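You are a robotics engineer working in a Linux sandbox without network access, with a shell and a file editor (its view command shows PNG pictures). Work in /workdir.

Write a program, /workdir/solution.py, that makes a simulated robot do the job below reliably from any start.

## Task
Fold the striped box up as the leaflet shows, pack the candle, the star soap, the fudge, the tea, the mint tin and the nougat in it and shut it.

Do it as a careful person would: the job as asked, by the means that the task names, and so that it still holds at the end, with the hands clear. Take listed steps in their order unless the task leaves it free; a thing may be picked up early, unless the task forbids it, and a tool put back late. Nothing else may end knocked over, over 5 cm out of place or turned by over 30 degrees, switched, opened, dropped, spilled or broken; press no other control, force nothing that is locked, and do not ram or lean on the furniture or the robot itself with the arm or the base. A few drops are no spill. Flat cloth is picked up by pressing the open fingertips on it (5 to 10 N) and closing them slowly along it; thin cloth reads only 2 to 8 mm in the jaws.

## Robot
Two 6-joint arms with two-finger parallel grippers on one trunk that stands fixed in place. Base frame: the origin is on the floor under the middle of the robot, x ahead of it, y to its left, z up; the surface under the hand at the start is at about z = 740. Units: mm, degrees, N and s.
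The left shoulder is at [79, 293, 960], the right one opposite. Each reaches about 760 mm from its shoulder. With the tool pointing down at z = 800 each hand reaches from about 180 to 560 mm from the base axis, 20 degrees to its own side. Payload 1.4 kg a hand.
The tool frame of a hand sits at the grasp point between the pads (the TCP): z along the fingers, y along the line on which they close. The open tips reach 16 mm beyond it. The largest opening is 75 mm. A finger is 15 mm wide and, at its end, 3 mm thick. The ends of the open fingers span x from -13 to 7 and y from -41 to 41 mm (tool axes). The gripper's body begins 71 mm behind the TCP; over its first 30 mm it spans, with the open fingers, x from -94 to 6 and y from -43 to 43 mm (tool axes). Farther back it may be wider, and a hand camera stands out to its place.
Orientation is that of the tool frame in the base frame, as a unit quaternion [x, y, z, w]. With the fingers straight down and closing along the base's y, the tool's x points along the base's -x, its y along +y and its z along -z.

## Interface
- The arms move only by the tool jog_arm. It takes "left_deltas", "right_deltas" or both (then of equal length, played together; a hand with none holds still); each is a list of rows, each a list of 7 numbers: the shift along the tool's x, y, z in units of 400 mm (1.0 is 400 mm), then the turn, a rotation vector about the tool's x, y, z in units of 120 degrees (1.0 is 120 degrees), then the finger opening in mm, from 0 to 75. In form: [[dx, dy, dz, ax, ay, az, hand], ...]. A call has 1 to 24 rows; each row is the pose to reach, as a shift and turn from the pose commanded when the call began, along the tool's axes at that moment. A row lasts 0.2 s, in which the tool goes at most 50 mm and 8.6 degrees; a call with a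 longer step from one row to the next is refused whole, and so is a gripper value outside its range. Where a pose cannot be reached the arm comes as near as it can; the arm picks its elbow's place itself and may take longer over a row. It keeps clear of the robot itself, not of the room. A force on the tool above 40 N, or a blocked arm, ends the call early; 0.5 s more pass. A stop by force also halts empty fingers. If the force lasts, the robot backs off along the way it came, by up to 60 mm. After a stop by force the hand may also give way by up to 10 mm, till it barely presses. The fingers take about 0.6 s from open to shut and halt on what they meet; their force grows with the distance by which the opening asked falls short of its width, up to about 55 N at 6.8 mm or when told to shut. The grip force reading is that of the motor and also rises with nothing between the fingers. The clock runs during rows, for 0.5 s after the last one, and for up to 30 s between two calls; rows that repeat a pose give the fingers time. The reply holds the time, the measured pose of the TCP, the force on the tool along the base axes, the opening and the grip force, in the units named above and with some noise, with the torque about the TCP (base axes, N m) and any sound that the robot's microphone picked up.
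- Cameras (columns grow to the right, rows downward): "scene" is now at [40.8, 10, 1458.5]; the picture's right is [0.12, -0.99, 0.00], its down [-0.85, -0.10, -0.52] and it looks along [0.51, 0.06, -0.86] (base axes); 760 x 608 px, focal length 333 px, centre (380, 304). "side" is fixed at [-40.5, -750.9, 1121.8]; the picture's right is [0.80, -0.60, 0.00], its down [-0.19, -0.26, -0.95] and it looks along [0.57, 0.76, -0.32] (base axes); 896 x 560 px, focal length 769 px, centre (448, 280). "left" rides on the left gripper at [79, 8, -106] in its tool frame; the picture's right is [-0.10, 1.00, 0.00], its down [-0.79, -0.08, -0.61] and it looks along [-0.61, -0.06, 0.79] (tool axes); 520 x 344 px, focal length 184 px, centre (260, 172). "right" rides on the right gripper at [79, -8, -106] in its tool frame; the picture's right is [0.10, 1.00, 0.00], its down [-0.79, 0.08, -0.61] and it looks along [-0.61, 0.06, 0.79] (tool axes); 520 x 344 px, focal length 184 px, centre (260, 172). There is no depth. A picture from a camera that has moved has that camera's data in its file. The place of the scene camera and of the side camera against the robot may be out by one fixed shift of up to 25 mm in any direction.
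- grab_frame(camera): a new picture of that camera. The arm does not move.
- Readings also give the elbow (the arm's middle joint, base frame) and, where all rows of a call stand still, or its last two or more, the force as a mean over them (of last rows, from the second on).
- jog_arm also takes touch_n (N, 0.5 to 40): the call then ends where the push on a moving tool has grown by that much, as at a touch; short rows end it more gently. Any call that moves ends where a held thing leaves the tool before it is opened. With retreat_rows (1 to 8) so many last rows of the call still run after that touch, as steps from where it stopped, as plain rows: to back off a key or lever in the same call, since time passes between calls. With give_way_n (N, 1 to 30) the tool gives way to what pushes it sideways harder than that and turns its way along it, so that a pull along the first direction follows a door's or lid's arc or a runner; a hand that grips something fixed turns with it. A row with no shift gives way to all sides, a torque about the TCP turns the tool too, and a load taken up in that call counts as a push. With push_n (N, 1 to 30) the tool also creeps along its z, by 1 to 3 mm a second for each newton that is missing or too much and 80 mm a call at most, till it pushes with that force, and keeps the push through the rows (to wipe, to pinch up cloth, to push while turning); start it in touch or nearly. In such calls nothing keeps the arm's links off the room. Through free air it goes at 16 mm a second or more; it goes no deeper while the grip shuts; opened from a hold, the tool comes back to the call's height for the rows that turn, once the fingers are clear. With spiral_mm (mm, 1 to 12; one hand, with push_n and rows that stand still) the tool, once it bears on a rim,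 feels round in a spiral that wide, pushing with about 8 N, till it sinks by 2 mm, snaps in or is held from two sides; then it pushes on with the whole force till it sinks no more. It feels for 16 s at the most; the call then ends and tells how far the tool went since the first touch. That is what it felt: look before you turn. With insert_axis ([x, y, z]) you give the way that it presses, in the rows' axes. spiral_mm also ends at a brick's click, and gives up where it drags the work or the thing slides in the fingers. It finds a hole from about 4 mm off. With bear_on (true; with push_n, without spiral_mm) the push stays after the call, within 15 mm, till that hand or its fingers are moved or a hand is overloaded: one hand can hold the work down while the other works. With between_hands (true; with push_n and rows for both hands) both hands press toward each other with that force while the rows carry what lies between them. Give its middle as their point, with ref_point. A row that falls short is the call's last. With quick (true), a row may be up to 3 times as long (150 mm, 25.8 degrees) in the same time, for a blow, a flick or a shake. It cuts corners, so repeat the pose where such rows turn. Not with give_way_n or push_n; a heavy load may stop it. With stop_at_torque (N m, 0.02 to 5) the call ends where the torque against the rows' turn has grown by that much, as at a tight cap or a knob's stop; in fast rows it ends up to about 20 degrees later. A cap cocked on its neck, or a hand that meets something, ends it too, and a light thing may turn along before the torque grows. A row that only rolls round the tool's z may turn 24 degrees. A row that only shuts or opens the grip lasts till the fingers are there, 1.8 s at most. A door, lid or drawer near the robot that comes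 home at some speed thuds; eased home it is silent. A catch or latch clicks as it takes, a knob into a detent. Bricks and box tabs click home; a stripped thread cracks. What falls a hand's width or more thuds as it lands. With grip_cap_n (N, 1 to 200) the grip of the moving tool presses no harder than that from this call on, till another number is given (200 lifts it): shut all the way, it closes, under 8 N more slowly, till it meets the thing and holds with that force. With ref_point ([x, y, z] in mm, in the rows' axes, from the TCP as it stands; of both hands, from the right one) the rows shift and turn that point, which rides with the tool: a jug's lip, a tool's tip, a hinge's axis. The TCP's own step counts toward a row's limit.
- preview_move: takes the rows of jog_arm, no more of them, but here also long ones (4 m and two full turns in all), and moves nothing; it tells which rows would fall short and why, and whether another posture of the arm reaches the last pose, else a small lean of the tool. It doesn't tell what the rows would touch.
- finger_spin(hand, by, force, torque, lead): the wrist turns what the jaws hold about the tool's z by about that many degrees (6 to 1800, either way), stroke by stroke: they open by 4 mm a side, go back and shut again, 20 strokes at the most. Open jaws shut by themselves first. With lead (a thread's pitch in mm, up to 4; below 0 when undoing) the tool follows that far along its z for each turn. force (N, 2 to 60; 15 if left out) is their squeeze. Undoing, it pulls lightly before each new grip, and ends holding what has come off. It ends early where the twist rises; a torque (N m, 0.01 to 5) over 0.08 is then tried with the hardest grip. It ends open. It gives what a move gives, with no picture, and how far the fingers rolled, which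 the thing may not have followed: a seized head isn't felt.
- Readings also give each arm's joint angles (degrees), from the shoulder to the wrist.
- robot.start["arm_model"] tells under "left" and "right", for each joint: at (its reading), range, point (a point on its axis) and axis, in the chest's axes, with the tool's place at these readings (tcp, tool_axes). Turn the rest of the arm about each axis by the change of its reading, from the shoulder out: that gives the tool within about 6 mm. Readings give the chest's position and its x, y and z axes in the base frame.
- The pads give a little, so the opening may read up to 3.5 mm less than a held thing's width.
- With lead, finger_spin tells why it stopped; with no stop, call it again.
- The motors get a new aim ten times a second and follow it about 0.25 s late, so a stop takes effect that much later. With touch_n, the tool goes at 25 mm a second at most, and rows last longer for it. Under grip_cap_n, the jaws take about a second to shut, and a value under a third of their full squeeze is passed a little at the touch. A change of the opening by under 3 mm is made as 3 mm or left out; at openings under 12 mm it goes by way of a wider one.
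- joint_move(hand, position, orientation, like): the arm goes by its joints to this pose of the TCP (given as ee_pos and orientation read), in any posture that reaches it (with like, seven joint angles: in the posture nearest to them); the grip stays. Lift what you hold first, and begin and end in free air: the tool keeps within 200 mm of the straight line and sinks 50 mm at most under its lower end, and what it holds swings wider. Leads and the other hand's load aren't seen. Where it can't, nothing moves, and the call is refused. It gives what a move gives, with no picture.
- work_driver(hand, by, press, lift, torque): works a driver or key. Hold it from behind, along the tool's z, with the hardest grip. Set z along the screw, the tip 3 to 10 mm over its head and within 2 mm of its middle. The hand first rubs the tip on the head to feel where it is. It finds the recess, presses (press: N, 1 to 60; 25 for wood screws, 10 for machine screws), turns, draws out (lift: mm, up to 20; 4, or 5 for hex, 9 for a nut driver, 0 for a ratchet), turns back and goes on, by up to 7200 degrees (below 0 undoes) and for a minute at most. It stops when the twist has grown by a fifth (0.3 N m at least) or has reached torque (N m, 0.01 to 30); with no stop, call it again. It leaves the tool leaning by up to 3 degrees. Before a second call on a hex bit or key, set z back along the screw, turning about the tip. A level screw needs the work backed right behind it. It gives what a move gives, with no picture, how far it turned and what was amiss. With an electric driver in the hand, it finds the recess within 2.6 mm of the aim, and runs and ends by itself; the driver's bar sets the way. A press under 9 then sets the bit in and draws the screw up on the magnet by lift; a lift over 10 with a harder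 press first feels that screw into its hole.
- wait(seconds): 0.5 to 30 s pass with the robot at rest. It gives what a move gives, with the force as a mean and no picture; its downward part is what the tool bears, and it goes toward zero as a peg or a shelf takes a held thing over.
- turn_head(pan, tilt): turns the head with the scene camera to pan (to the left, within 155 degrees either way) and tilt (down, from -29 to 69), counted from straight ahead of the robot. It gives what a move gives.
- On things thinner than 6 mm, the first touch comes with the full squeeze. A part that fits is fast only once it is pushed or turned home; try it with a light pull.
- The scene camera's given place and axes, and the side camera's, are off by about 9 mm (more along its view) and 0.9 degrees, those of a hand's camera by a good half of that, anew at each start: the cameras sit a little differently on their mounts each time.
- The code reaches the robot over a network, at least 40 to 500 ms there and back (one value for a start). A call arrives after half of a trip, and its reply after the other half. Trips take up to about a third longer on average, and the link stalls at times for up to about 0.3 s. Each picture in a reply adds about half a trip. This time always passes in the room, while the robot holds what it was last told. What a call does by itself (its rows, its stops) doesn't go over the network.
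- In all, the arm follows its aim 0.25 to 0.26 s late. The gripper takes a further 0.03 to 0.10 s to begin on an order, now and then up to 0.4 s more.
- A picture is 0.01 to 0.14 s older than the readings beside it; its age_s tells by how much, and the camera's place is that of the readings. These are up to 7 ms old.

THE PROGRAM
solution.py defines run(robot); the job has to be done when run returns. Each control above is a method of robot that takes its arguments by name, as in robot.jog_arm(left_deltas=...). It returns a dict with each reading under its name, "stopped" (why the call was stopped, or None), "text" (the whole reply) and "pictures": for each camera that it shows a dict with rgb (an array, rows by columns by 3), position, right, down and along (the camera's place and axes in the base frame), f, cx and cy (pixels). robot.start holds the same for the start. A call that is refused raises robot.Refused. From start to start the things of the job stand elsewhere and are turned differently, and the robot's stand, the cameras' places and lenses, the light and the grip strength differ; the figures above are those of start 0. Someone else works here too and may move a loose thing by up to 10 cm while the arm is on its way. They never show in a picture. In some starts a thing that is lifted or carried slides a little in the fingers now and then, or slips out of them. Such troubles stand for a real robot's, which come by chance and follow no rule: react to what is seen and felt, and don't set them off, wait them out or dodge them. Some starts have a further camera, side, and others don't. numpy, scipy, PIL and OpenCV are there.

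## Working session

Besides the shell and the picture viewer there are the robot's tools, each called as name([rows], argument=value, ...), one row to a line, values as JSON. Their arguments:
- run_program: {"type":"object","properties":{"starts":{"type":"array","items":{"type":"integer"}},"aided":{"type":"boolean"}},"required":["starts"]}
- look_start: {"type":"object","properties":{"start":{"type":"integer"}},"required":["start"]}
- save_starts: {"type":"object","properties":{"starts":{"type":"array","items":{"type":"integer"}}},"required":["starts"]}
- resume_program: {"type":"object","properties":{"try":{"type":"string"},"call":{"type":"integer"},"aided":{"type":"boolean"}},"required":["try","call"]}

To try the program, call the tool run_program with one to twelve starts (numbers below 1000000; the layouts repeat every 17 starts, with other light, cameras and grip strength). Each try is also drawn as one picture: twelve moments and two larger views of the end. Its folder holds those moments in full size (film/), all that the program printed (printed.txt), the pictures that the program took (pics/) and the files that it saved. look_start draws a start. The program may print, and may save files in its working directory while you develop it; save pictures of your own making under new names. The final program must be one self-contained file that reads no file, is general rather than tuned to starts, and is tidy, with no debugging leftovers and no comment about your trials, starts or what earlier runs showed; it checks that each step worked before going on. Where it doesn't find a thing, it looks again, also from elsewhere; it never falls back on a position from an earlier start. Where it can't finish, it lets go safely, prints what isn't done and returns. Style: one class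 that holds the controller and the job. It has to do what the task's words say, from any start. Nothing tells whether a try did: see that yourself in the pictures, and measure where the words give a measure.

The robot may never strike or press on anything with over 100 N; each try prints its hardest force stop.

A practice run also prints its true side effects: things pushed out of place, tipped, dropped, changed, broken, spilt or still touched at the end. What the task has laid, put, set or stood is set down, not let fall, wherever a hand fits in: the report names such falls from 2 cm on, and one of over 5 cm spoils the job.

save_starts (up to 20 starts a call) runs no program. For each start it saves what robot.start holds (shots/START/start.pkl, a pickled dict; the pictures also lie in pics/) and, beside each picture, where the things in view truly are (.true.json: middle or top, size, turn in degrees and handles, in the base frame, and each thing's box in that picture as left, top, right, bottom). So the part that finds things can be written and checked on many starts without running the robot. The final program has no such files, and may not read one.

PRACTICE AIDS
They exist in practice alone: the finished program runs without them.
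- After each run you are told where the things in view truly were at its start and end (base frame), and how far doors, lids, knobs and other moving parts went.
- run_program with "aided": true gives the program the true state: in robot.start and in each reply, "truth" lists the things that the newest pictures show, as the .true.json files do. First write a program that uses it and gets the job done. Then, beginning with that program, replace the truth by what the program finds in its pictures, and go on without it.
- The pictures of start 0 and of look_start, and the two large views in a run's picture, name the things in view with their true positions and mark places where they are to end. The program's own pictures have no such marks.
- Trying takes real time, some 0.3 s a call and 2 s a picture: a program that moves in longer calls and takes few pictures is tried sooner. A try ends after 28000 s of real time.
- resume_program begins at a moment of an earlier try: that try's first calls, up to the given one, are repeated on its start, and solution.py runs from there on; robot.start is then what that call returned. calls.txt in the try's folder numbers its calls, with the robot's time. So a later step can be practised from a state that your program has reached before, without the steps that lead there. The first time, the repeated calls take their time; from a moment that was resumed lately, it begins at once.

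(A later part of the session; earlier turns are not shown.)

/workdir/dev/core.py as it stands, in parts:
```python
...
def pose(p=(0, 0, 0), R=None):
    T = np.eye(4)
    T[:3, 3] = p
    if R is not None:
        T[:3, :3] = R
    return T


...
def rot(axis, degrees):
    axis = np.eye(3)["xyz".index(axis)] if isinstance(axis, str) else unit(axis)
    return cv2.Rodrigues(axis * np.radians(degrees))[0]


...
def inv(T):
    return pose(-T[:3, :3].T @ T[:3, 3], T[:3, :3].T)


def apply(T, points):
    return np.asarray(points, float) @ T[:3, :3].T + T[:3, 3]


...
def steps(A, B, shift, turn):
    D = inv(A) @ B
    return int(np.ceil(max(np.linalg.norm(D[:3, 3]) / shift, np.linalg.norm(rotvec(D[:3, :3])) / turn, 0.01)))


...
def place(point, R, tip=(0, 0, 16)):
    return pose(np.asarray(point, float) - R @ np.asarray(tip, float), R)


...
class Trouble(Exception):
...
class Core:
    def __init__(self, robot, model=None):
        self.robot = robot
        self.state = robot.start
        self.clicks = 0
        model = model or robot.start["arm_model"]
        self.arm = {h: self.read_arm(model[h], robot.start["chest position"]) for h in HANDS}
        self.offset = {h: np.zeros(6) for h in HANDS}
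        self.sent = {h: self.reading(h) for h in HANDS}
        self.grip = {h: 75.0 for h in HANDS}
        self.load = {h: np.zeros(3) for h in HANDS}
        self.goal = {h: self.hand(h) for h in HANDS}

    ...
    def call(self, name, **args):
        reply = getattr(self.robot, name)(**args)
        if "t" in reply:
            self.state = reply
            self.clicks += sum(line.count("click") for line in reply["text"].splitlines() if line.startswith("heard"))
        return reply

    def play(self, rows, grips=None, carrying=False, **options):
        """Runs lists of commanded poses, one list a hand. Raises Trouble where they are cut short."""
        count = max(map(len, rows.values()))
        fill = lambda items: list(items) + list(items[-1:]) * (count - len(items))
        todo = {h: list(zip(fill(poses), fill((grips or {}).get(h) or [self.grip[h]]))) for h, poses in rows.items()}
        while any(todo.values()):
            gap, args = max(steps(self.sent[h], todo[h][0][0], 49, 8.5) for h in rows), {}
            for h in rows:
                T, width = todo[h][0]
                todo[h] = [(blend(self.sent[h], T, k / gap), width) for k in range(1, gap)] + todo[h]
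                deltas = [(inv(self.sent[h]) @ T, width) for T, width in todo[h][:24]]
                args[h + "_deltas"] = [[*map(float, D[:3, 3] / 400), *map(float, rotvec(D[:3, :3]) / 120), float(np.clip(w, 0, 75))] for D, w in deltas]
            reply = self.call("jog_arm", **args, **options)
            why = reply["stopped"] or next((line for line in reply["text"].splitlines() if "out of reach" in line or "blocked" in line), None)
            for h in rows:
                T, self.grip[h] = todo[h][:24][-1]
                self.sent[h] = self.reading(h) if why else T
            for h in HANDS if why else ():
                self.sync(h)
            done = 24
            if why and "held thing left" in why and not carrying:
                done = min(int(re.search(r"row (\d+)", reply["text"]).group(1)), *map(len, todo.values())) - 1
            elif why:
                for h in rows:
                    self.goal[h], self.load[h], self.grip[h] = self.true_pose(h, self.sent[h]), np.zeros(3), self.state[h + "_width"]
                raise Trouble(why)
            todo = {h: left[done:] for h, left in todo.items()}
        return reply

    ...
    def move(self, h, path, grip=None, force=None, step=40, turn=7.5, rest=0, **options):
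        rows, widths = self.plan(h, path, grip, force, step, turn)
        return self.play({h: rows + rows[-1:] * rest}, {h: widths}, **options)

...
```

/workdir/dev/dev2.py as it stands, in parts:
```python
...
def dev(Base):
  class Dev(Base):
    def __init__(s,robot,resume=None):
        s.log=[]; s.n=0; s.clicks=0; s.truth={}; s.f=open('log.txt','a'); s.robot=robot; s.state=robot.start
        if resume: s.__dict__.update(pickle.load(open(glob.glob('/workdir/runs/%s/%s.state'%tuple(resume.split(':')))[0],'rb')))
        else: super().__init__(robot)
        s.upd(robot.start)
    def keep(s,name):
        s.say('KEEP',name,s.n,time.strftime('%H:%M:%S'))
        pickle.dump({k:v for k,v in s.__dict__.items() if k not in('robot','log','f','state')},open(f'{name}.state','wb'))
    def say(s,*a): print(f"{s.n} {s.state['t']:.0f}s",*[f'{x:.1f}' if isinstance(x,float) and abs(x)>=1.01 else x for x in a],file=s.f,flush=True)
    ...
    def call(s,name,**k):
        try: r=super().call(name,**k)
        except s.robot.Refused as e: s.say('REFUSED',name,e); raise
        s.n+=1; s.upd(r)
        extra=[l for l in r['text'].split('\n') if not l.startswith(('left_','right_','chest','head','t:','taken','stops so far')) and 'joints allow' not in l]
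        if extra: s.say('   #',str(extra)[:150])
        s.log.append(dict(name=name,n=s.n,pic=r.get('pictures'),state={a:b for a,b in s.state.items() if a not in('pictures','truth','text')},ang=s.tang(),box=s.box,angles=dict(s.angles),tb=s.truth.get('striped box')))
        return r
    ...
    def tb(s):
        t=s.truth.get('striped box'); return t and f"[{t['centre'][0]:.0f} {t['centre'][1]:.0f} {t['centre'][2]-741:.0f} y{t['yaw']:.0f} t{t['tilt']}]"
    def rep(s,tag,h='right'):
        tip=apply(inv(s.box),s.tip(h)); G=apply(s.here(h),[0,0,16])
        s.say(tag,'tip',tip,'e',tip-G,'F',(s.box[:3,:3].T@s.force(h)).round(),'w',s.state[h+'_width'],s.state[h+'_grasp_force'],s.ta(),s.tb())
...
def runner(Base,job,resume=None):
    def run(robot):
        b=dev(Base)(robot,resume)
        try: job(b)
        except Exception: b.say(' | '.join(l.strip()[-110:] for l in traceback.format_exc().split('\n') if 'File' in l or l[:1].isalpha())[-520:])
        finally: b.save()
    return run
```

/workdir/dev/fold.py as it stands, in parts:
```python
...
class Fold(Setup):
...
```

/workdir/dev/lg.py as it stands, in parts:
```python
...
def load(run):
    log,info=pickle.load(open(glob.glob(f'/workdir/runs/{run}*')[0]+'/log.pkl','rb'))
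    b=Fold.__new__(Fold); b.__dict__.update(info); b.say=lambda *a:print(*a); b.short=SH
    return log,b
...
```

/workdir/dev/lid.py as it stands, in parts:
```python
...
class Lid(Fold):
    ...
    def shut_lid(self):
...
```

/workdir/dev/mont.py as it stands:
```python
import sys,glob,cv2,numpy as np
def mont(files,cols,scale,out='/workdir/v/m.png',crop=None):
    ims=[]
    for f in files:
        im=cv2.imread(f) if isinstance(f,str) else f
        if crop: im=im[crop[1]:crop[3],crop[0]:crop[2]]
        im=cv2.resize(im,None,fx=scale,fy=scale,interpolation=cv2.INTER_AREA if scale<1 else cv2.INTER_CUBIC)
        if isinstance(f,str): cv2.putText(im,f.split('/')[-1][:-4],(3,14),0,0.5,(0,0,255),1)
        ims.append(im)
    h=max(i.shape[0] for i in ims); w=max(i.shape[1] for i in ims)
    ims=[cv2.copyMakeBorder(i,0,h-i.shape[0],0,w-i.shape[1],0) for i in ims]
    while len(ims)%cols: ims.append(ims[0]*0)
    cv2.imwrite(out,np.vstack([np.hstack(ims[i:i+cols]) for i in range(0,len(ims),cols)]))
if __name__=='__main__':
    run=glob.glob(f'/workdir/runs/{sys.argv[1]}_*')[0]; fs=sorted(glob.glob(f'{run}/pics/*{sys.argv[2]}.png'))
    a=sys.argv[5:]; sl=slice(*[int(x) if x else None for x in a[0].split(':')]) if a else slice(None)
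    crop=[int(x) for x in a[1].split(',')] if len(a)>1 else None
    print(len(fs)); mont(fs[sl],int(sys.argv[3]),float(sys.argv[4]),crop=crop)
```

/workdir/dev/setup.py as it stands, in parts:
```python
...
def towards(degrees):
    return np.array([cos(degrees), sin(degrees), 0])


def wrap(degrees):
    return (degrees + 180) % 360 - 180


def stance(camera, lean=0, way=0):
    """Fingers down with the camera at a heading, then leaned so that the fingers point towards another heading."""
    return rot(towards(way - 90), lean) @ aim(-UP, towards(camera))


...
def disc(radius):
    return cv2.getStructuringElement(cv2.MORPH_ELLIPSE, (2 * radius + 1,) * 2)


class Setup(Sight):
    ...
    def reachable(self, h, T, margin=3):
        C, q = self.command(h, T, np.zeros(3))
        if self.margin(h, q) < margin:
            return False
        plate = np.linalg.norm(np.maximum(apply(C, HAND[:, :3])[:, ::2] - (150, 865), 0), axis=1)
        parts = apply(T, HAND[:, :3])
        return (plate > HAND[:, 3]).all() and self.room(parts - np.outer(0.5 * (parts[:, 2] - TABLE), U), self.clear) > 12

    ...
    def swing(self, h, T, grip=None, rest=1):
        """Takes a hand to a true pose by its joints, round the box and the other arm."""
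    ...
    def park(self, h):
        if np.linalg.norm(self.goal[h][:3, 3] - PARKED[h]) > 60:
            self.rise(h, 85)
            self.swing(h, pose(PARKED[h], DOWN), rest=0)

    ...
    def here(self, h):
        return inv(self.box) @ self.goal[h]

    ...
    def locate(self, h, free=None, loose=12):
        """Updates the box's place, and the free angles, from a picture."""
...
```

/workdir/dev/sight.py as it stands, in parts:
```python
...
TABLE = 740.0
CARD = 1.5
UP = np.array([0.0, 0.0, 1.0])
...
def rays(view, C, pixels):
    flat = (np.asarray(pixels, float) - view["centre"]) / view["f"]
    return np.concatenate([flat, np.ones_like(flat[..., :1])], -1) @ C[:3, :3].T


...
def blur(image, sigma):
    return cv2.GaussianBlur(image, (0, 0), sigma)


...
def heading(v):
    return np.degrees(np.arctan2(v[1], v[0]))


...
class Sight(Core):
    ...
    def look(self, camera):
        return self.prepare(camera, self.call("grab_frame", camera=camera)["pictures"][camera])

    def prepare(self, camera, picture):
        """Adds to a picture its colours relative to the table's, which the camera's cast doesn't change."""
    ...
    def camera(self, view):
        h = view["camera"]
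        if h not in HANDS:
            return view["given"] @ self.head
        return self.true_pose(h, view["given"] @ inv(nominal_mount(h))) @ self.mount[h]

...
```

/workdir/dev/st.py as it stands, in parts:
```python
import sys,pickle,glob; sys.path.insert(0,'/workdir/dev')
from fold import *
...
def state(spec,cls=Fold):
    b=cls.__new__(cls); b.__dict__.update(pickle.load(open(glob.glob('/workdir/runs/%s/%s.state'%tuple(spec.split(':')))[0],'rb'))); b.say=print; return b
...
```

View /workdir/v/m.png

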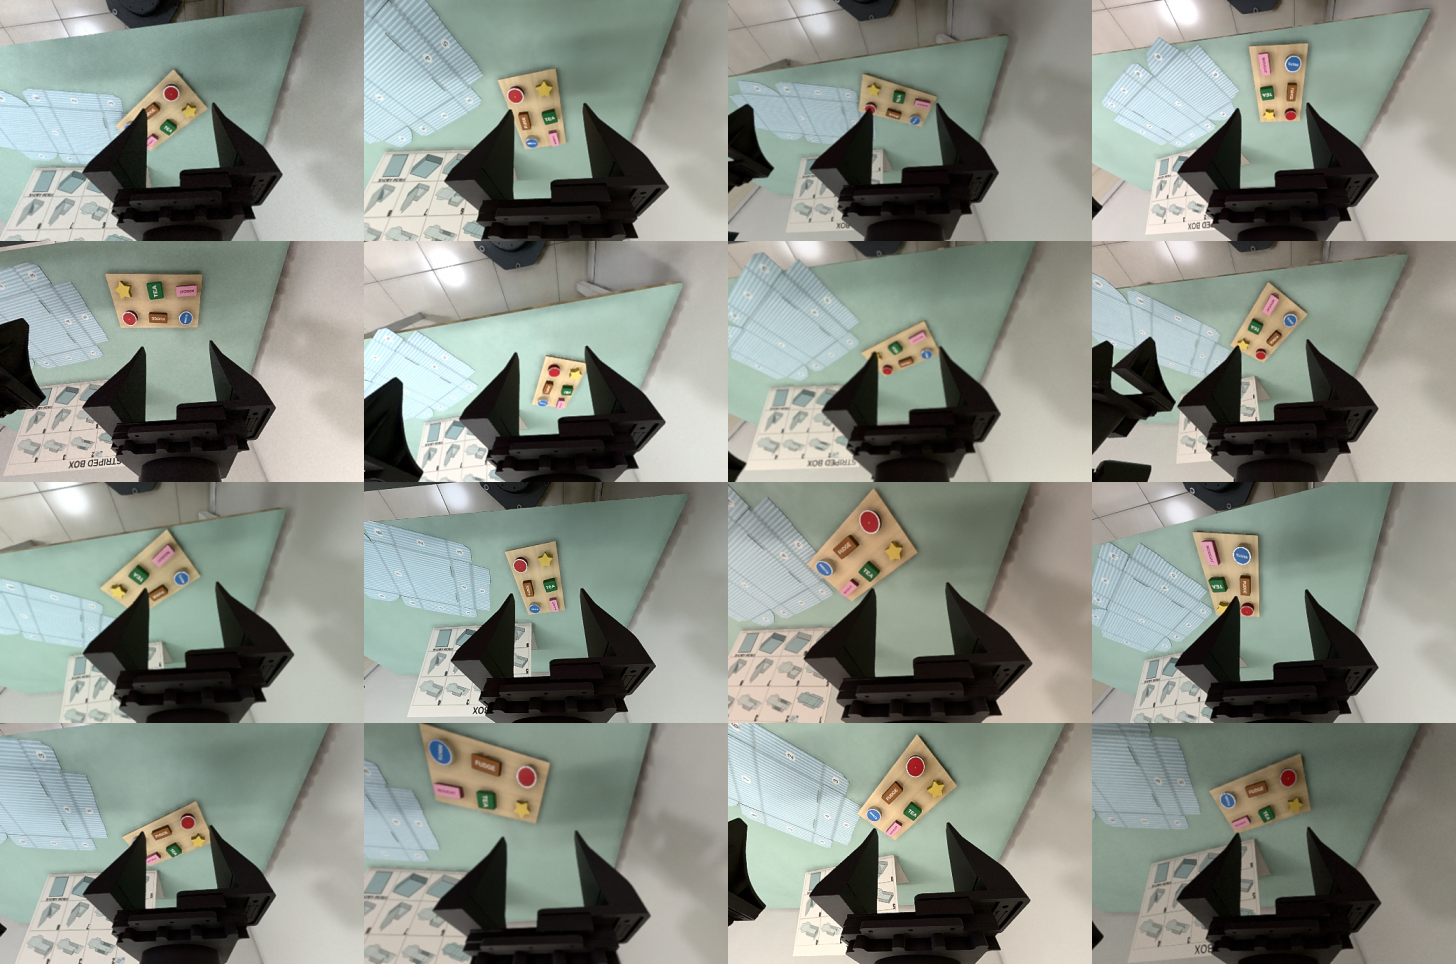

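```bash
cd /workdir; cat > /tmp/it.py <<'EOF_PY'
import sys,json,pickle; sys.path.insert(0,'/workdir/dev')
from st import *
from mont import mont
import matplotlib
EOF_PY
python -c "import matplotlib" 2>&1 | tail -1; cat > /tmp/it.py <<'EOF_PY'
import sys,json,pickle; sys.path.insert(0,'/workdir/dev')
from st import *
from mont import mont
N=['candle','star soap','fudge','tea','mint tin','nougat']
plot=np.full((900,1100,3),40,np.uint8); crops=[]
for s in range(17):
    st=pickle.load(open(f'shots/{s}/start.pkl','rb'))
    for c in('scene','left'):
        d=json.load(open(f'shots/{s}/pics/000_{c}.true.json')); T={t['name']:t for t in (d if isinstance(d,list) else d['things'])}
        b=Fold.__new__(Fold); b.tint={}; b.solve=lambda *a:0; b.reading=lambda h:0
        v=b.prepare(c,st['pictures'][c]); tint,br=b.tint[c]
        if 'treats board' not in T: continue
        l,t,r,bt=T['treats board']['box']; l=max(l,0); t=max(t,0)
        rgb=blur(v['rgb'],0.7)[t:bt,l:r].reshape(-1,3)
        rgb=rgb[rgb.mean(1)>30]
        x=np.log(rgb[:,::2]/rgb[:,1:2])-tint
        for p,col in zip(x,rgb):
            i,j=int(450-p[1]*300),int(450+p[0]*300)
            if 0<=i<900 and 0<=j<1100: plot[i,j]=col[::-1]
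        if c=='left' and s in(1,3,4,5,9,10,13,14): crops.append(cv2.resize(st['pictures'][c]['rgb'][t:bt,l:r,::-1],(300,300),interpolation=cv2.INTER_CUBIC))
for k in np.arange(-1.5,2.2,.5):
    cv2.putText(plot,f'{k:.1f}',(int(450+k*300),890),0,.5,(255,255,255)); cv2.putText(plot,f'{k:.1f}',(0,int(450-k*300)),0,.5,(255,255,255))
    plot[::6,np.clip(int(450+k*300),0,1099)]=120; plot[np.clip(int(450-k*300),0,899),::6]=120
cv2.imwrite('v/m.png',np.hstack([plot,np.vstack(crops[3:6])]))
EOF_PY
python /tmp/it.py
```

```text
ModuleNotFoundError: No module named 'matplotlib'
```

View /workdir/v/m.png

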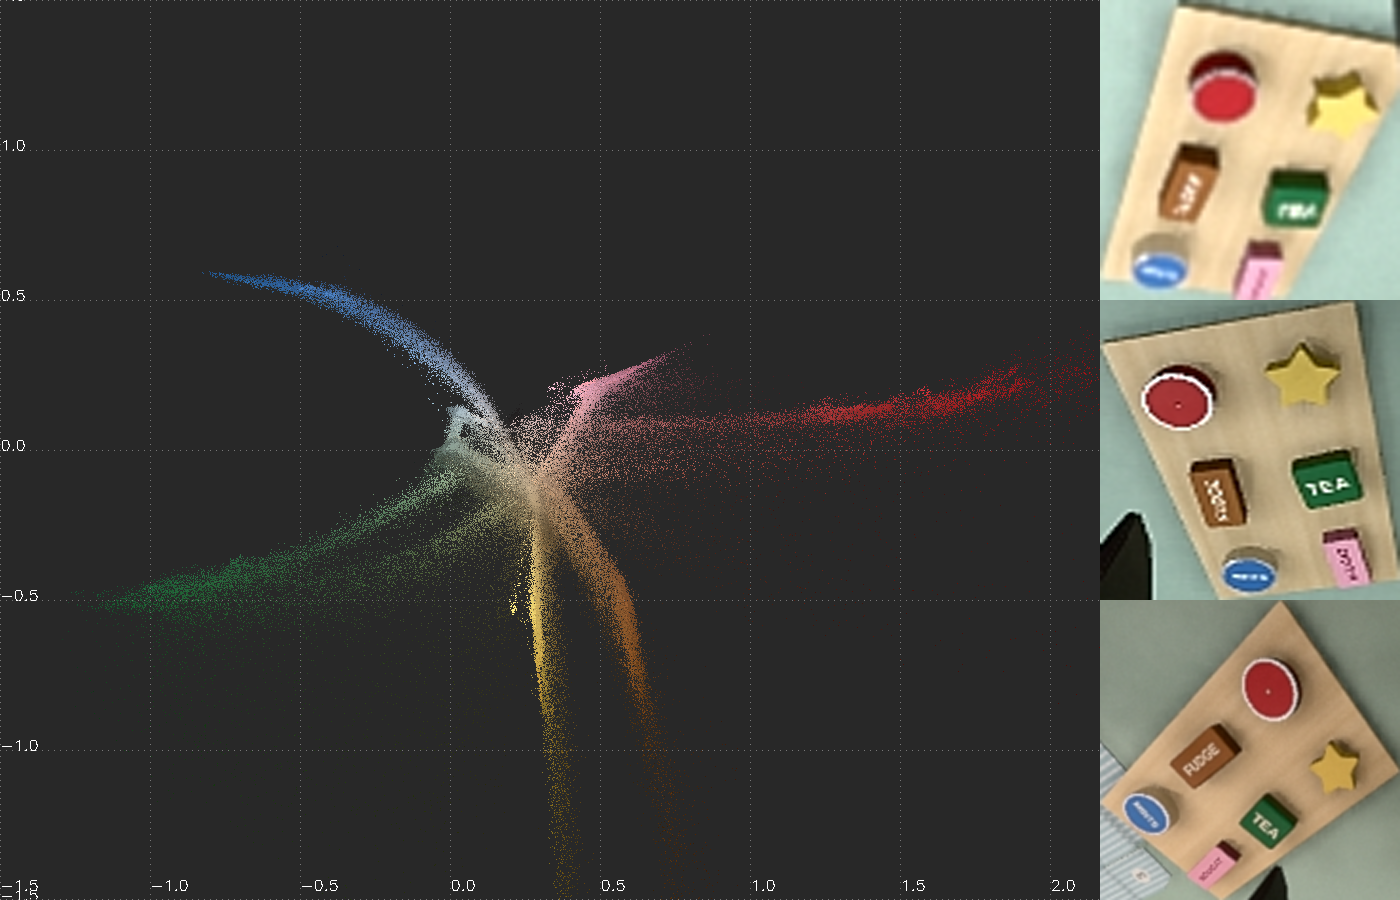

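```bash
cd /workdir; cat > dev/pack.py <<'EOF_PY'
from lid import *
from collections import namedtuple

BOARD = 9.0
# Width between the fingers, height, coloured area of the top, corners (0: round), place in the box, and the bounds of its colour.
Treat = namedtuple("Treat", "width height area corners slot low high")
TREATS = {"candle": Treat(37, 20, 830, 0, (-43, 28), (0.9, -0.3), (9, 9)),
          "star soap": Treat(40, 18, 1200, 5, (43, 28), (0.08, -9), (0.43, -0.38)),
          "fudge": Treat(26, 19, 1250, 2, (0, 31), (0.44, -9), (0.95, -0.3)),
          "tea": Treat(38, 20, 1400, 4, (-43, -24), (-9, -9), (-0.45, -0.2)),
          "mint tin": Treat(39, 18, 830, 0, (43, -24), (-9, 0.38), (-0.12, 9)),
          "nougat": Treat(24, 18, 1150, 2, (0, -26), (0.3, 0.13), (0.9, 9))}
Find = namedtuple("Find", "foot across")


def treat_hold(foot, camera, lean, tilt=0):
    """The pose that holds a treat which stands at a point; the hand leans to its camera's side."""
    return place(foot + 13 * UP, rot(towards(camera), tilt) @ stance(camera, lean, camera + 180), (-2, 0, 9))


class Pack(Lid):
    def in_box(self, point):
        return (abs(apply(inv(self.box), point)[:2]) < (88, 68)).all()

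    def ground(self, point):
        """The height of what a treat stands on at this place."""
        on_board = cv2.pointPolygonTest(self.board.astype(np.float32), tuple(map(float, point[:2])), False) > 0
        return TABLE + (CARD if self.in_box(point) else BOARD if on_board else 0)

    def spot(self, view, name):
        """Where a picture shows a treat, by the colour and size of its top; or None."""
        treat, C, rgb = TREATS[name], self.camera(view), blur(view["rgb"], 0.7)
        colour, light = np.log(rgb[..., ::2] / rgb[..., 1:2]) - self.tint[view["camera"]][0], rgb.max(2)
        mask = ((colour > treat.low) & (colour < treat.high)).all(2) & (light > 0.2 * self.tint[view["camera"]][1])
        count, labels, stats, _ = cv2.connectedComponentsWithStats(cv2.dilate(mask.astype(np.uint8), disc(1)))
        best = 0.55, None
        for label in np.nonzero(stats[1:, 4] > 50)[0] + 1:
            blob = mask & (labels == label)
            top = (blob & (light > 0.75 * np.percentile(light[blob], 75))).astype(np.uint8)
            outline = max(cv2.findContours(cv2.morphologyEx(top, cv2.MORPH_CLOSE, disc(2)), cv2.RETR_EXTERNAL, cv2.CHAIN_APPROX_NONE)[0], key=len)[:, 0]
            sight, z = rays(view, C, outline), TABLE + BOARD
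            if sight[:, 2].max() > -0.2 or outline.min() < 2 or (outline > 2 * view["centre"] - 2).any():
                continue
            for _ in range(2):
                points = C[:3, 3] + sight * (z + treat.height - C[2, 3]) / sight[:, 2:]
                z = self.ground(points.mean(0))
            hull = cv2.convexHull(points[:, :2].astype(np.float32))
            shape = cv2.moments(hull)
            miss = abs(np.log(shape["m00"] / treat.area + 1e-9))
            if miss < best[0]:
                middle = np.array([shape["m10"], shape["m01"]]) / shape["m00"]
                if treat.corners == 5:
                    across = np.angle((((points[:, :2] - middle) @ (1, 1j)) ** 5).sum(), deg=True) / 5
                else:
                    _, (a, b), turn = cv2.minAreaRect(hull)
                    across = turn + 90 * (a > b)
                best = miss, Find(np.r_[middle, z], across)
        self.miss = best[0]
        return best[1]
EOF_PY
cat > /tmp/it.py <<'EOF_PY'
import sys,json,pickle; sys.path.insert(0,'/workdir/dev')
from st import *
from pack import *
for s in range(17):
    st=pickle.load(open(f'shots/{s}/start.pkl','rb'))
    for c in('left','scene'):
        d=json.load(open(f'shots/{s}/pics/000_{c}.true.json')); T={t['name']:t for t in (d if isinstance(d,list) else d['things'])}
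        b=Pack.__new__(Pack); b.tint={}; b.solve=lambda *a:0; b.reading=lambda h:0; b.camera=lambda v:v['given']; b.box=pose([0,-900,0]); b.ground=lambda p:749
        v=b.prepare(c,st['pictures'][c]); F={n:(b.spot(v,n),b.miss) for n in TREATS}
        E={n:f.foot[:2]-T[n]['centre'][:2] for n,(f,_) in F.items() if f and n in T}
        m=np.median(list(E.values()),0) if E else 0
        per={0:1,2:180,4:90,5:72}
        print(s,c[0],' '.join(f"{n[:3]}"+(f"({np.linalg.norm(E[n]-m):.0f},{(f.across-T[n]['yaw']+45)%per[TREATS[n].corners]-45*(TREATS[n].corners>0):.0f},{a:.2f})" if n in E else '?' if f else '-' if n in T else '.') for n,(f,a) in F.items()))
EOF_PY
python /tmp/it.py
```

```text
0 l can(4,1,0.10) sta(0,19,0.20) fud(6,91,0.22) tea(5,-1,0.19) min- nou(13,95,0.23)
0 s can(2,1,0.10) sta(0,17,0.34) fud(2,89,0.06) tea(2,0,0.32) min(3,0,0.26) nou(0,88,0.19)
1 l can(4,1,0.08) sta(5,18,0.15) fud(3,90,0.10) tea(3,-3,0.22) min(15,0,0.03) nou(11,89,0.08)
1 s can(3,0,0.15) sta(2,16,0.10) fud(1,94,0.02) tea(2,-3,0.43) min(0,1,0.34) nou(1,89,0.16)
2 l can- sta(7,20,0.40) fud(1,94,0.27) tea- min(1,1,0.45) nou(3,92,0.30)
2 s can(3,0,0.12) sta(2,17,0.28) fud(1,92,0.06) tea(2,0,0.31) min(2,0,0.17) nou(3,91,0.23)
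3 l can(3,0,0.28) sta(8,18,0.53) fud(1,90,0.07) tea(2,1,0.50) min(4,0,0.15) nou(3,91,0.16)
3 s can(5,0,0.03) sta(2,14,0.26) fud(1,92,0.05) tea(0,-1,0.29) min(1,0,0.05) nou(2,91,0.09)
4 l can(3,0,0.21) sta(3,19,0.28) fud(1,89,0.09) tea(1,1,0.27) min(1,0,0.21) nou(2,91,0.16)
4 s can(1,0,0.21) sta(1,18,0.27) fud(1,91,0.02) tea(1,-0,0.26) min(3,1,0.18) nou(0,91,0.11)
5 l can(1,1,0.26) sta(8,21,0.37) fud(1,95,0.02) tea- min- nou(8,97,0.23)
5 s can(209,1,0.27) sta(694,-8,0.25) fud(582,49,0.40) tea- min(1249,1,0.53) nou(1246,92,0.27)
6 l can- sta- fud(8,74,0.43) tea- min- nou(8,88,0.30)
6 s can(1,0,0.03) sta(1,12,0.28) fud(0,86,0.00) tea(2,-1,0.25) min- nou(1,89,0.10)
7 l can(8,1,0.46) sta- fud(3,88,0.16) tea- min(3,0,0.34) nou(3,89,0.16)
7 s can(4,0,0.27) sta(0,18,0.36) fud(1,91,0.10) tea(2,2,0.40) min- nou(1,90,0.10)
8 l can- sta(5,21,0.34) fud(2,91,0.16) tea(1,-0,0.48) min- nou(3,92,0.12)
8 s can(3,1,0.11) sta(0,15,0.31) fud(1,88,0.07) tea(2,0,0.28) min(4,0,0.10) nou(2,90,0.10)
9 l can(2,0,0.19) sta(4,16,0.25) fud(1,90,0.10) tea(0,-2,0.32) min(3,1,0.25) nou(3,87,0.19)
9 s can(2,0,0.25) sta(2,18,0.25) fud(1,90,0.04) tea(2,-2,0.39) min(1,0,0.21) nou(2,90,0.17)
10 l can(4,0,0.09) sta(5,14,0.24) fud(4,88,0.03) tea(1,-4,0.41) min(3,0,0.15) nou(3,88,0.09)
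10 s can(1,0,0.11) sta(2,17,0.22) fud(0,90,0.06) tea(1,1,0.42) min(2,1,0.22) nou(1,90,0.12)
11 l can(8,0,0.15) sta- fud(4,96,0.05) tea(2,2,0.37) min(8,0,0.09) nou(8,94,0.07)
11 s can(7,1,0.12) sta(1,18,0.29) fud(0,88,0.15) tea(1,-0,0.34) min(5,0,0.11) nou(4,90,0.00)
12 l can(2,0,0.17) sta(4,16,0.38) fud(1,88,0.09) tea(1,-1,0.40) min- nou(1,90,0.24)
12 s can(0,0,0.14) sta- fud(0,88,0.10) tea(3,3,0.49) min(1,0,0.29) nou(3,90,0.27)
13 l can(1,1,0.20) sta(2,18,0.22) fud(1,90,0.03) tea(0,0,0.32) min(0,1,0.03) nou(3,91,0.04)
13 s can(5,1,0.03) sta(2,18,0.14) fud(2,88,0.07) tea(2,-5,0.28) min(1,1,0.14) nou(3,91,0.11)
14 l can(1,0,0.00) sta(2,19,0.17) fud(0,91,0.01) tea(3,2,0.36) min(1,0,0.20) nou(6,91,0.22)
14 s can(0,1,0.02) sta(2,17,0.13) fud(1,97,0.15) tea(1,0,0.39) min(5,1,0.27) nou(2,92,0.18)
15 l can(4,0,0.08) sta(4,15,0.14) fud(2,87,0.01) tea(1,-4,0.32) min(1,0,0.20) nou(2,88,0.10)
15 s can(1,0,0.11) sta(2,17,0.10) fud(1,87,0.08) tea(1,-1,0.26) min(1,0,0.12) nou(1,90,0.10)
16 l can(6,0,0.21) sta(11,23,0.42) fud(2,95,0.11) tea(6,8,0.43) min(12,0,0.13) nou(8,96,0.25)
16 s can(4,1,0.04) sta(2,17,0.28) fud(1,91,0.06) tea(1,-1,0.35) min(0,0,0.16) nou(2,88,0.19)
```

```bash
cd /workdir; sed -i 's/Treat(37, 20, 830/Treat(37, 20, 750/; s/Treat(40, 18, 1200/Treat(40, 18, 980/; s/Treat(26, 19, 1250/Treat(26, 19, 1220/; s/Treat(38, 20, 1400/Treat(38, 20, 1100/; s/Treat(39, 18, 830/Treat(39, 18, 720/; s/Treat(24, 18, 1150/Treat(24, 18, 1050/' dev/pack.py; python /tmp/it.py | grep -E '^(3|5|6|12) '; cat > /tmp/t5.py <<'EOF_PY'
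import sys,json,pickle; sys.path.insert(0,'/workdir/dev')
from st import *
from pack import *
for s in (4,5,6):
    st=pickle.load(open(f'shots/{s}/start.pkl','rb'))
    b=Pack.__new__(Pack); b.tint={}; b.solve=lambda *a:0; b.reading=lambda h:0
    v=b.prepare('scene',st['pictures']['scene']); print(s,[round(float(x),3) for x in b.tint['scene'][0]],b.tint['scene'][1])
    if s==5: cv2.imwrite('v/m.png',np.hstack([st['pictures']['scene']['rgb'][...,::-1],np.dstack([(v['card']*127+127)]*3).astype(np.uint8)]))
EOF_PY
python /tmp/t5.py
```

```text
3 l can(3,0,0.18) sta(8,18,0.32) fud(1,90,0.05) tea(2,1,0.26) min(4,0,0.01) nou(3,91,0.07)
3 s can(5,0,0.07) sta(2,14,0.06) fud(1,92,0.08) tea(0,-1,0.05) min(1,0,0.09) nou(2,91,0.00)
5 l can(2,1,0.16) sta(8,21,0.16) fud(0,95,0.01) tea- min(11,1,0.43) nou(7,97,0.14)
5 s can(209,1,0.17) sta(694,-8,0.45) fud(582,49,0.38) tea- min(1249,1,0.39) nou(1246,92,0.18)
6 l can(4,1,0.52) sta- fud(4,74,0.40) tea- min- nou(13,88,0.21)
6 s can(1,0,0.07) sta(1,12,0.07) fud(0,86,0.03) tea(2,-1,0.01) min- nou(1,89,0.01)
12 l can(2,0,0.07) sta(4,16,0.18) fud(1,88,0.06) tea(1,-1,0.16) min- nou(1,90,0.15)
12 s can(0,0,0.04) sta- fud(0,88,0.07) tea(3,3,0.25) min(1,0,0.15) nou(3,90,0.18)
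4 [-0.187, -0.054] 161.4994
5 [-0.172, -0.046] 184.39569
6 [-0.156, -0.108] 151.05875
```

View /workdir/v/m.png

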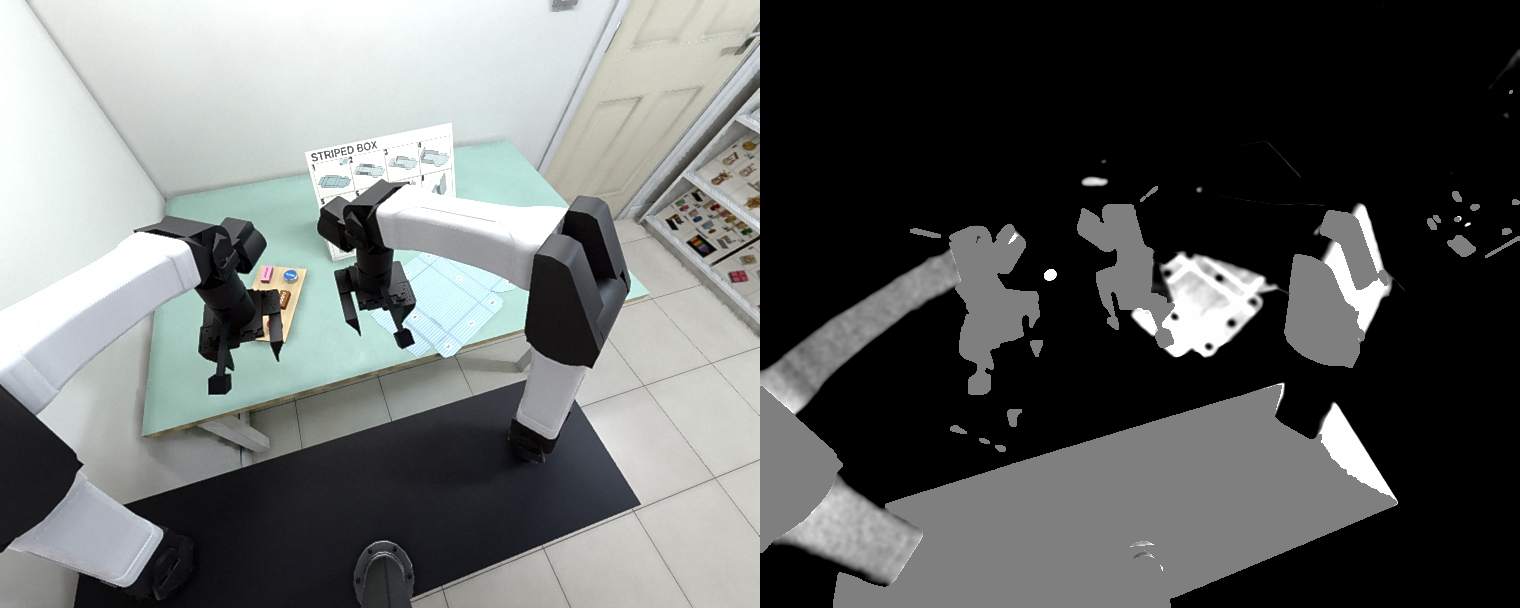

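```bash
cd /workdir; python - <<'EOF_PY'
s=open('dev/pack.py').read()
s=s.replace('''            if miss < best[0]:
                middle = np.array([shape["m10"], shape["m01"]]) / shape["m00"]
''','''            middle = np.array([shape["m10"], shape["m01"]]) / max(shape["m00"], 1)
            if miss < best[0] and min(np.linalg.norm(middle - centre) for centre in (self.board.mean(0), self.box[:2, 3])) < 260:
''').replace("        self.miss = best[0]\n","")
s+='''
    def note_treats(self, camera):
        """Takes a picture, keeps the places of the treats that it shows and returns their names."""
        view = self.look(camera)
        found = {name: find for name in TREATS if (find := self.spot(view, name))}
        self.treats.update(found)
        self.say("  treats", camera, *(f"{n[:3]}{f.foot[:2] - self.truth.get(n, dict(centre=[0, 0]))['centre'][:2]}" for n, f in found.items()))
        return found

    def seek(self, name):
        """Looks for a treat from the head, and then with the left hand from above the board and the box."""
        self.park("left")
        if name in self.note_treats("scene"):
            return
        for middle in self.board.mean(0), self.box[:2, 3]:
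            outward = heading(middle - self.arm["left"]["base"][:2])
            for turn in 180, 110, 250:
                T = place([*middle, TABLE + 150] - 60 * towards(outward), stance(outward + turn, 20, outward))
                if self.reachable("left", T):
                    self.swing("left", T, grip=75)
                    if name in self.note_treats("left"):
                        return
        raise Trouble(f"the {name} wasn't found")

    @staticmethod
    def drop_way(name, lean, tilt=0):
        """From above down into a treat's place in the box."""
        T = treat_hold(np.r_[TREATS[name].slot, CARD + 0.5], 270, lean, tilt)
        return [pose(UP * 68) @ T, T]

    def treat_ways(self, name):
        """How the left hand takes a treat where it lies, and how it sets it down in the box."""
        foot, across = self.treats[name]
        homeward = heading(self.arm["left"]["base"] - foot)
        headings = across + 90 + np.arange(0, 360, {0: 15, 2: 180, 4: 90, 5: 36}[TREATS[name].corners])
        for tilt, lean in product((0, 10, -10, 20, -20), (20, 26, 32, 38, 43)):
            put = self.drop_way(name, lean, tilt)
            for camera in sorted(headings, key=lambda camera: abs(wrap(camera - homeward + 25))):
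                T = treat_hold(foot, camera, lean, tilt)
                take = [pose(UP * 25) @ T @ pose([0, 0, -50]), pose(UP * 25) @ T, T]
                if all(self.reachable("left", P) for P in take + [self.box @ P for P in put]):
                    return take, put
        raise Trouble(f"the {name} is out of reach")

    def fetch(self, name):
        width = TREATS[name].width
        take, put = self.treat_ways(name)
        for _ in range(4):
            self.swing("left", take[0], grip=min(width + 24, 75))
            if name not in self.note_treats("left"):
                raise Trouble(f"the {name} isn't where it was")
            take, put = self.treat_ways(name)
            if steps(self.goal["left"], take[0], 15, 20) == 1:
                break
        self.locate("scene", {"back": 6}, 6)
        self.move("left", take, step=15, rest=1)
        self.move("left", take[-1], grip=0, rest=9, grip_cap_n=4)
        self.rep("gripped " + name, "left")
        if abs(self.state["left_width"] - width) > 8:
            raise Trouble(f"the {name} wasn't gripped")
        self.carrying = True
        self.move("left", take[1::-1], step=20)
        self.swing("left", self.box @ put[0])
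        self.go("left", put[1], step=12, rest=1)
        self.rep("put", "left")
        self.carrying = False
        self.go("left", put[1], grip=self.state["left_width"] + 8, rest=2, grip_cap_n=200)
        self.go("left", put[0], step=20, rest=1)
        self.note_treats("left")
        t = self.truth[name]; self.say("  lies", apply(inv(pose(self.truth["striped box"]["centre"], rot("z", self.truth["striped box"]["yaw"]))), t["centre"]), t["tilt"], t["yaw"], self.tb())
'''
s=s.replace("from collections import namedtuple","from collections import namedtuple\nfrom itertools import product")
open('dev/pack.py','w').write(s)
s=open('dev/core.py').read()
s=s.replace("def play(self, rows, grips=None, carrying=False, **options)","def play(self, rows, grips=None, **options)").replace("and not carrying:","and not self.carrying:").replace("        self.clicks = 0\n","        self.clicks = 0\n        self.carrying = False\n")
open('dev/core.py','w').write(s)
s=open('dev/dev2.py').read()
s=s.replace("s.clicks=0;","s.clicks=0; s.carrying=False; s.treats={};")
open('dev/dev2.py','w').write(s)
EOF_PY
cat > solution.py <<'EOF_S'
import sys; sys.path.insert(0,'/workdir/dev')
from dev2 import *
from pack import *
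def job(b):
    b.seek('candle')
    for n in TREATS: b.fetch(n)
    b.park('left'); b.note_treats('scene'); b.locate('scene',{'back':6},6); b.keep('r')
    b.shut_lid(); b.keep('q')
    b.go('right',pose(UP*40)@b.here('right'),step=8,rest=5); b.park('right'); b.park('left'); b.call('wait',seconds=30); b.look('scene'); b.rep('end')
run=runner(Pack,job,'060_start12:p')
EOF_S
```

```text
(no output)
```

resume_program(try="060_start12", call=507, aided=true)

```text
start 12: the program ran to its end; ended at 1102 s after 20 calls; force stops 0; side effects: treat soap is still touched; picture: runs/062_start12/film.png
truly, at the start (base frame, mm): striped box middle [349.0, -190.0, 741.0], turned 172.0 degrees; candle middle [415.0, 219.0, 759.0], turned 26.0 degrees; striped box inside top [349.0, -192.0, 742.0], turned 172.0 degrees; star soap middle [479.0, 247.0, 758.0], turned 13.0 degrees; fudge middle [444.0, 144.0, 758.0], turned 109.0 degrees; tea middle [509.0, 170.0, 759.0], turned 28.0 degrees; mint tin middle [474.0, 70.0, 758.0], turned 10.0 degrees; nougat middle [539.0, 96.0, 758.0], turned 116.0 degrees; striped box front wall middle [363.0, -96.0, 741.0], turned to -0.0 degrees (shut 90.0, open 0.0); striped box wall top middle [367.0, -68.0, 741.0], turned to -0.0 degrees (shut 90.0, open 0.0); striped box inner wall middle [371.0, -40.0, 741.0], turned to -0.0 degrees (shut 90.0, open 0.0); striped box right front ear middle [248.0, -78.0, 741.0], turned to -0.0 degrees (shut 90.0, open 0.0); striped box right side middle [233.0, -173.0, 741.0], turned to -0.0 degrees (shut 90.0, open 0.0); treats board middle [477.0, 157.0, 744.0], turned 22.0 degrees; striped box left front ear middle [479.0, -112.0, 741.0], turned to -0.0 degrees (shut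 90.0, open 0.0); striped box left side middle [465.0, -207.0, 741.0], turned to -0.0 degrees (shut 90.0, open 0.0)
truly, at the end (base frame, mm): striped box middle [396.0, -132.0, 741.0], turned 180.0 degrees; candle middle [437.0, -162.0, 752.0], turned -28.0 degrees; striped box inside top [396.0, -133.0, 742.0], turned 180.0 degrees; star soap middle [490.0, 242.0, 758.0], turned 28.0 degrees; fudge middle [444.0, 144.0, 758.0], turned 109.0 degrees; tea middle [509.0, 170.0, 759.0], turned 28.0 degrees; mint tin middle [474.0, 70.0, 758.0], turned 10.0 degrees; nougat middle [539.0, 96.0, 758.0], turned 116.0 degrees; treats board middle [477.0, 157.0, 744.0], turned 22.0 degrees; striped box lid flap middle [395.0, -373.0, 823.0], turned to 76.6 degrees (shut 90.0, open 0.0); striped box right lid wing middle [306.0, -309.0, 799.0], turned to 86.0 degrees (shut 90.0, open 0.0); striped box left front ear middle [459.0, -65.0, 767.0], turned to 89.6 degrees (shut 90.0, open 0.0); striped box lid middle [395.0, -313.0, 779.0], turned to 3.3 degrees (shut 90.0, open 0.0); striped box front wall middle [397.0, -62.0, 767.0], turned to 89.5 degrees (shut 90.0, open 0.0); striped box wall top middle [397.0, -64.0, 793.0], turned to 86.4 degrees (shut 90.0, open 0.0); striped box inner wall middle [397.0, -67.0, 768.0], turned to 92.8 degrees (shut 90.0, open 0.0)
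truly, parts that move: striped box front wall turns from 90 (shut) to 0 (open) degrees: -0 at the start, -0 to 89.5 on the way, 89.5 at the end; striped box wall top turns from 90 (shut) to 0 (open) degrees: -0 at the start, -0 to 86.4 on the way, 86.4 at the end; striped box inner wall turns from 90 (shut) to 0 (open) degrees: -0 at the start, -0 to 92.8 on the way, 92.8 at the end; striped box right front ear turns from 90 (shut) to 0 (open) degrees: -0 at the start, -0 to 89.6 on the way, 89.6 at the end; striped box right side turns from 90 (shut) to 0 (open) degrees: -0 at the start, -0 to 89.2 on the way, 89.2 at the end; striped box left front ear turns from 90 (shut) to 0 (open) degrees: -0 at the start, -0 to 89.6 on the way, 89.6 at the end; striped box left side turns from 90 (shut) to 0 (open) degrees: -0 at the start, -0 to 89.2 on the way, 89.2 at the end; striped box right back ear turns from 90 (shut) to 0 (open) degrees: 84.4 at the start, 84.4 to 84.4 on the way, 84.4 at the end
```

```bash
cd /workdir; dev/L 062 260 | sed -E 's/top=86 inner=93 //; s/nw=8. fw=8. nbe=8. fbe=8. //'; dev/M 062 5 0.56 1:26
```

```text
062_start12
509 1063s treats scene can[-13.4 -2.4] sta[-14.6 -7.8] fud[-14.5 -2.3] tea[-16.7 -3.9] min[-13.9 -1.9] nou[-17. -3.5]
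511 1068s treats left can[-18.9 0.6] sta[-20.2 -2.3] fud[-20.5 4.5] nou[-27.6 7.5]
513 1070s treats left can[-17.8 0.2] sta[-19.3 -2.8] fud[-18.8 4. ] tea[-25.9 5.7] nou[-25.4 7. ]
514 1070s see scene 0.89 405 [-2. 0.9 -0.4] -0.3 back 17>16~1(17)
516 1078s gripped candle tip [-47.3 -336.2 15.4] e [0. -0. 0.4] F [0. -0. 1.] w 37.4 3.5 back=17 flap=77 lid=3 [396 -132 0 y180 t0]
519 1086s put tip [-41.3 28.2 9.2] e [1.7 -1.8 1.2] F [-1. -1. 2.] w 37.4 4.4 back=17 flap=77 lid=3 [396 -132 0 y180 t0]
522 1089s treats left can[-12.5 -3.7]
522 1089s lies [-41. 30. 11.] 0 -28.0 [396 -132 0 y180 t0]
524 1093s treats left sta[-17.7 -3.9] fud[-16.7 3.4] min[-17.7 5.2]
525 1093s see scene 0.87 396 [0.1 0. -0.4] -0.1 back 16>16~1(17)
527 1102s gripped star soap tip [-81.7 -375.1 14.8] e [1.8 0.2 0.1] F [0. -0. 1.] w 26.3 6.4 back=17 flap=77 lid=3 [396 -132 0 y180 t0]
527 1102s | dev2 41, in run | File "solution.py", line 6, in job | pack 119, in fetch | core.Trouble: the star soap wasn't gripped
7
```

View /workdir/v/m.png

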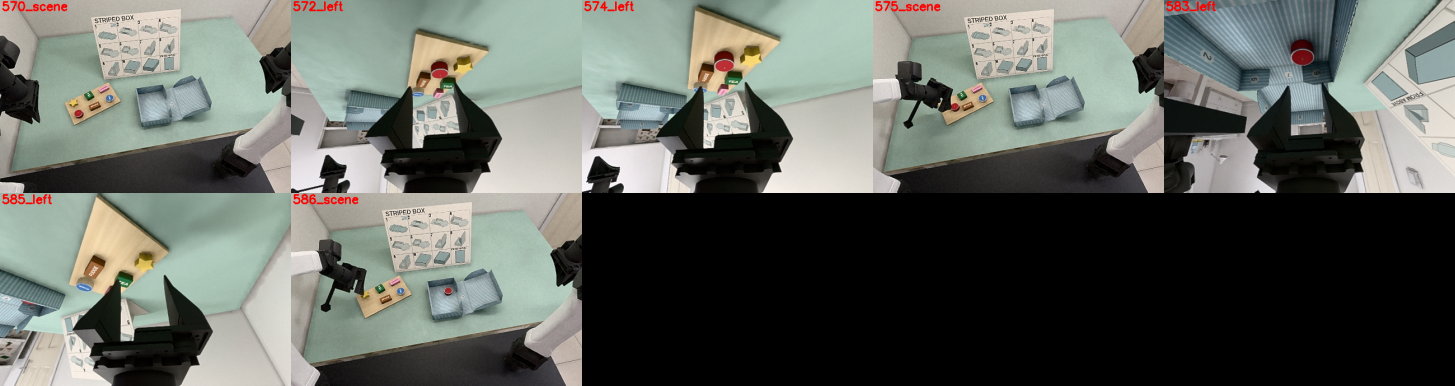

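```bash
cd /workdir; python - <<'EOF_PY'
s=open('dev/pack.py').read()
s=s.replace('Treat(40, 18, 980, 5,','Treat(26, 18, 980, 5,')
s=s.replace('''def treat_hold(foot, camera, lean, tilt=0):
    """The pose that holds a treat which stands at a point; the hand leans to its camera's side."""
    return place(foot + 13 * UP, rot''','''def treat_hold(name, foot, camera, lean, tilt=0):
    """The pose that holds a treat which stands at a point, the star by two of its notches; the hand leans to its camera's side."""
    grip = foot + 13 * UP + 10 * (TREATS[name].corners == 5) * towards(camera)
    return place(grip, rot''')
s=s.replace("treat_hold(np.r_","treat_hold(name, np.r_").replace("treat_hold(foot, camera, lean, tilt)\n","treat_hold(name, foot, camera, lean, tilt)\n")
s=s.replace("deg=True) / 5","deg=True) / 5 + 90").replace("{0: 15, 2: 180, 4: 90, 5: 36}[TREATS[name].corners]","360 / (TREATS[name].corners or 24)").replace("grip=min(width + 24, 75)","grip=62")
open('dev/pack.py','w').write(s)
EOF_PY
```

```text
(no output)
```

resume_program(try="060_start12", call=507, aided=true)

```text
start 12: the program ran to its end; ended at 1083 s after 12 calls; force stops 0; side effects: treat candle was dropped, not set down; candle was let fall 5 cm into its place; picture: runs/063_start12/film.png
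truly, at the start (base frame, mm): striped box middle [349.0, -190.0, 741.0], turned 172.0 degrees; candle middle [415.0, 219.0, 759.0], turned 26.0 degrees; striped box inside top [349.0, -192.0, 742.0], turned 172.0 degrees; star soap middle [479.0, 247.0, 758.0], turned 13.0 degrees; fudge middle [444.0, 144.0, 758.0], turned 109.0 degrees; tea middle [509.0, 170.0, 759.0], turned 28.0 degrees; mint tin middle [474.0, 70.0, 758.0], turned 10.0 degrees; nougat middle [539.0, 96.0, 758.0], turned 116.0 degrees; striped box front wall middle [363.0, -96.0, 741.0], turned to -0.0 degrees (shut 90.0, open 0.0); striped box wall top middle [367.0, -68.0, 741.0], turned to -0.0 degrees (shut 90.0, open 0.0); striped box inner wall middle [371.0, -40.0, 741.0], turned to -0.0 degrees (shut 90.0, open 0.0); striped box right front ear middle [248.0, -78.0, 741.0], turned to -0.0 degrees (shut 90.0, open 0.0); striped box right side middle [233.0, -173.0, 741.0], turned to -0.0 degrees (shut 90.0, open 0.0); treats board middle [477.0, 157.0, 744.0], turned 22.0 degrees; striped box left front ear middle [479.0, -112.0, 741.0], turned to -0.0 degrees (shut 90.0, open 0.0); striped box left side middle [465.0, -207.0, 741.0], turned to -0.0 degrees (shut 90.0, open 0.0)
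truly, at the end (base frame, mm): striped box middle [396.0, -132.0, 741.0], turned 180.0 degrees; candle middle [425.0, 218.0, 759.0], turned 28.0 degrees; striped box inside top [396.0, -133.0, 742.0], turned 180.0 degrees; star soap middle [487.0, 245.0, 758.0], turned 15.0 degrees; fudge middle [444.0, 144.0, 758.0], turned 109.0 degrees; tea middle [509.0, 170.0, 759.0], turned 28.0 degrees; mint tin middle [474.0, 70.0, 758.0], turned 10.0 degrees; nougat middle [539.0, 96.0, 758.0], turned 116.0 degrees; treats board middle [477.0, 157.0, 744.0], turned 22.0 degrees; striped box lid flap middle [395.0, -372.0, 823.0], turned to 76.6 degrees (shut 90.0, open 0.0); striped box right lid wing middle [306.0, -309.0, 799.0], turned to 86.0 degrees (shut 90.0, open 0.0); striped box wall top middle [397.0, -64.0, 793.0], turned to 86.4 degrees (shut 90.0, open 0.0); striped box front wall middle [397.0, -62.0, 767.0], turned to 89.5 degrees (shut 90.0, open 0.0); striped box left front ear middle [459.0, -65.0, 767.0], turned to 89.6 degrees (shut 90.0, open 0.0); striped box inner wall middle [397.0, -67.0, 768.0], turned to 92.8 degrees (shut 90.0, open 0.0); striped box lid middle [395.0, -313.0, 779.0], turned to 3.3 degrees (shut 90.0, open 0.0)
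truly, parts that move: striped box front wall turns from 90 (shut) to 0 (open) degrees: -0 at the start, -0 to 89.5 on the way, 89.5 at the end; striped box wall top turns from 90 (shut) to 0 (open) degrees: -0 at the start, -0 to 86.4 on the way, 86.4 at the end; striped box inner wall turns from 90 (shut) to 0 (open) degrees: -0 at the start, -0 to 92.8 on the way, 92.8 at the end; striped box right front ear turns from 90 (shut) to 0 (open) degrees: -0 at the start, -0 to 89.6 on the way, 89.6 at the end; striped box right side turns from 90 (shut) to 0 (open) degrees: -0 at the start, -0 to 89.2 on the way, 89.2 at the end; striped box left front ear turns from 90 (shut) to 0 (open) degrees: -0 at the start, -0 to 89.6 on the way, 89.6 at the end; striped box left side turns from 90 (shut) to 0 (open) degrees: -0 at the start, -0 to 89.2 on the way, 89.2 at the end; striped box right back ear turns from 90 (shut) to 0 (open) degrees: 84.4 at the start, 84.4 to 84.4 on the way, 84.4 at the end
```

```bash
cd /workdir; dev/L 063 260 | sed -E 's/top=86 inner=93 //; s/nw=8. fw=8. nbe=8. fbe=8. //; s/back=17 flap=77 lid=3 //' | grep -v 'treats left'; python - <<'EOF_PY'
import sys,glob,cv2; sys.path.insert(0,'/workdir/dev')
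from mont import *
fs=sorted(glob.glob('/workdir/runs/063*/pics/*.png')); print([f.split('/')[-1][:-4] for f in fs])
EOF_PY
```

```text
063_start12
509 1063s treats scene can[-13.3 -2.4] sta[-14.4 -7.6] fud[-14.4 -2.3] tea[-16.6 -3.9] min[-13.8 -1.9] nou[-17.3 -3.4]
514 1070s see scene 0.89 404 [-2. 0.8 -0.4] -0.3 back 17>16~1(17)
516 1078s gripped candle tip [-47.2 -336.1 15. ] e [0.2 -0.4 -0. ] F [-0. -0. 1.] w 37.4 6.6 [396 -132 0 y180 t0]
517 1081s # ['stopped in row 5 (left hand): the held thing left the tool; the commanded pose is now the measured one']
519 1082s | dev2 41, in run | File "solution.py", line 6, in job | pack 122, in fetch | core 235, in move | File "/workdir/dev/core.py", l
['568_scene', '570_scene', '572_left', '574_left', '575_scene']
```

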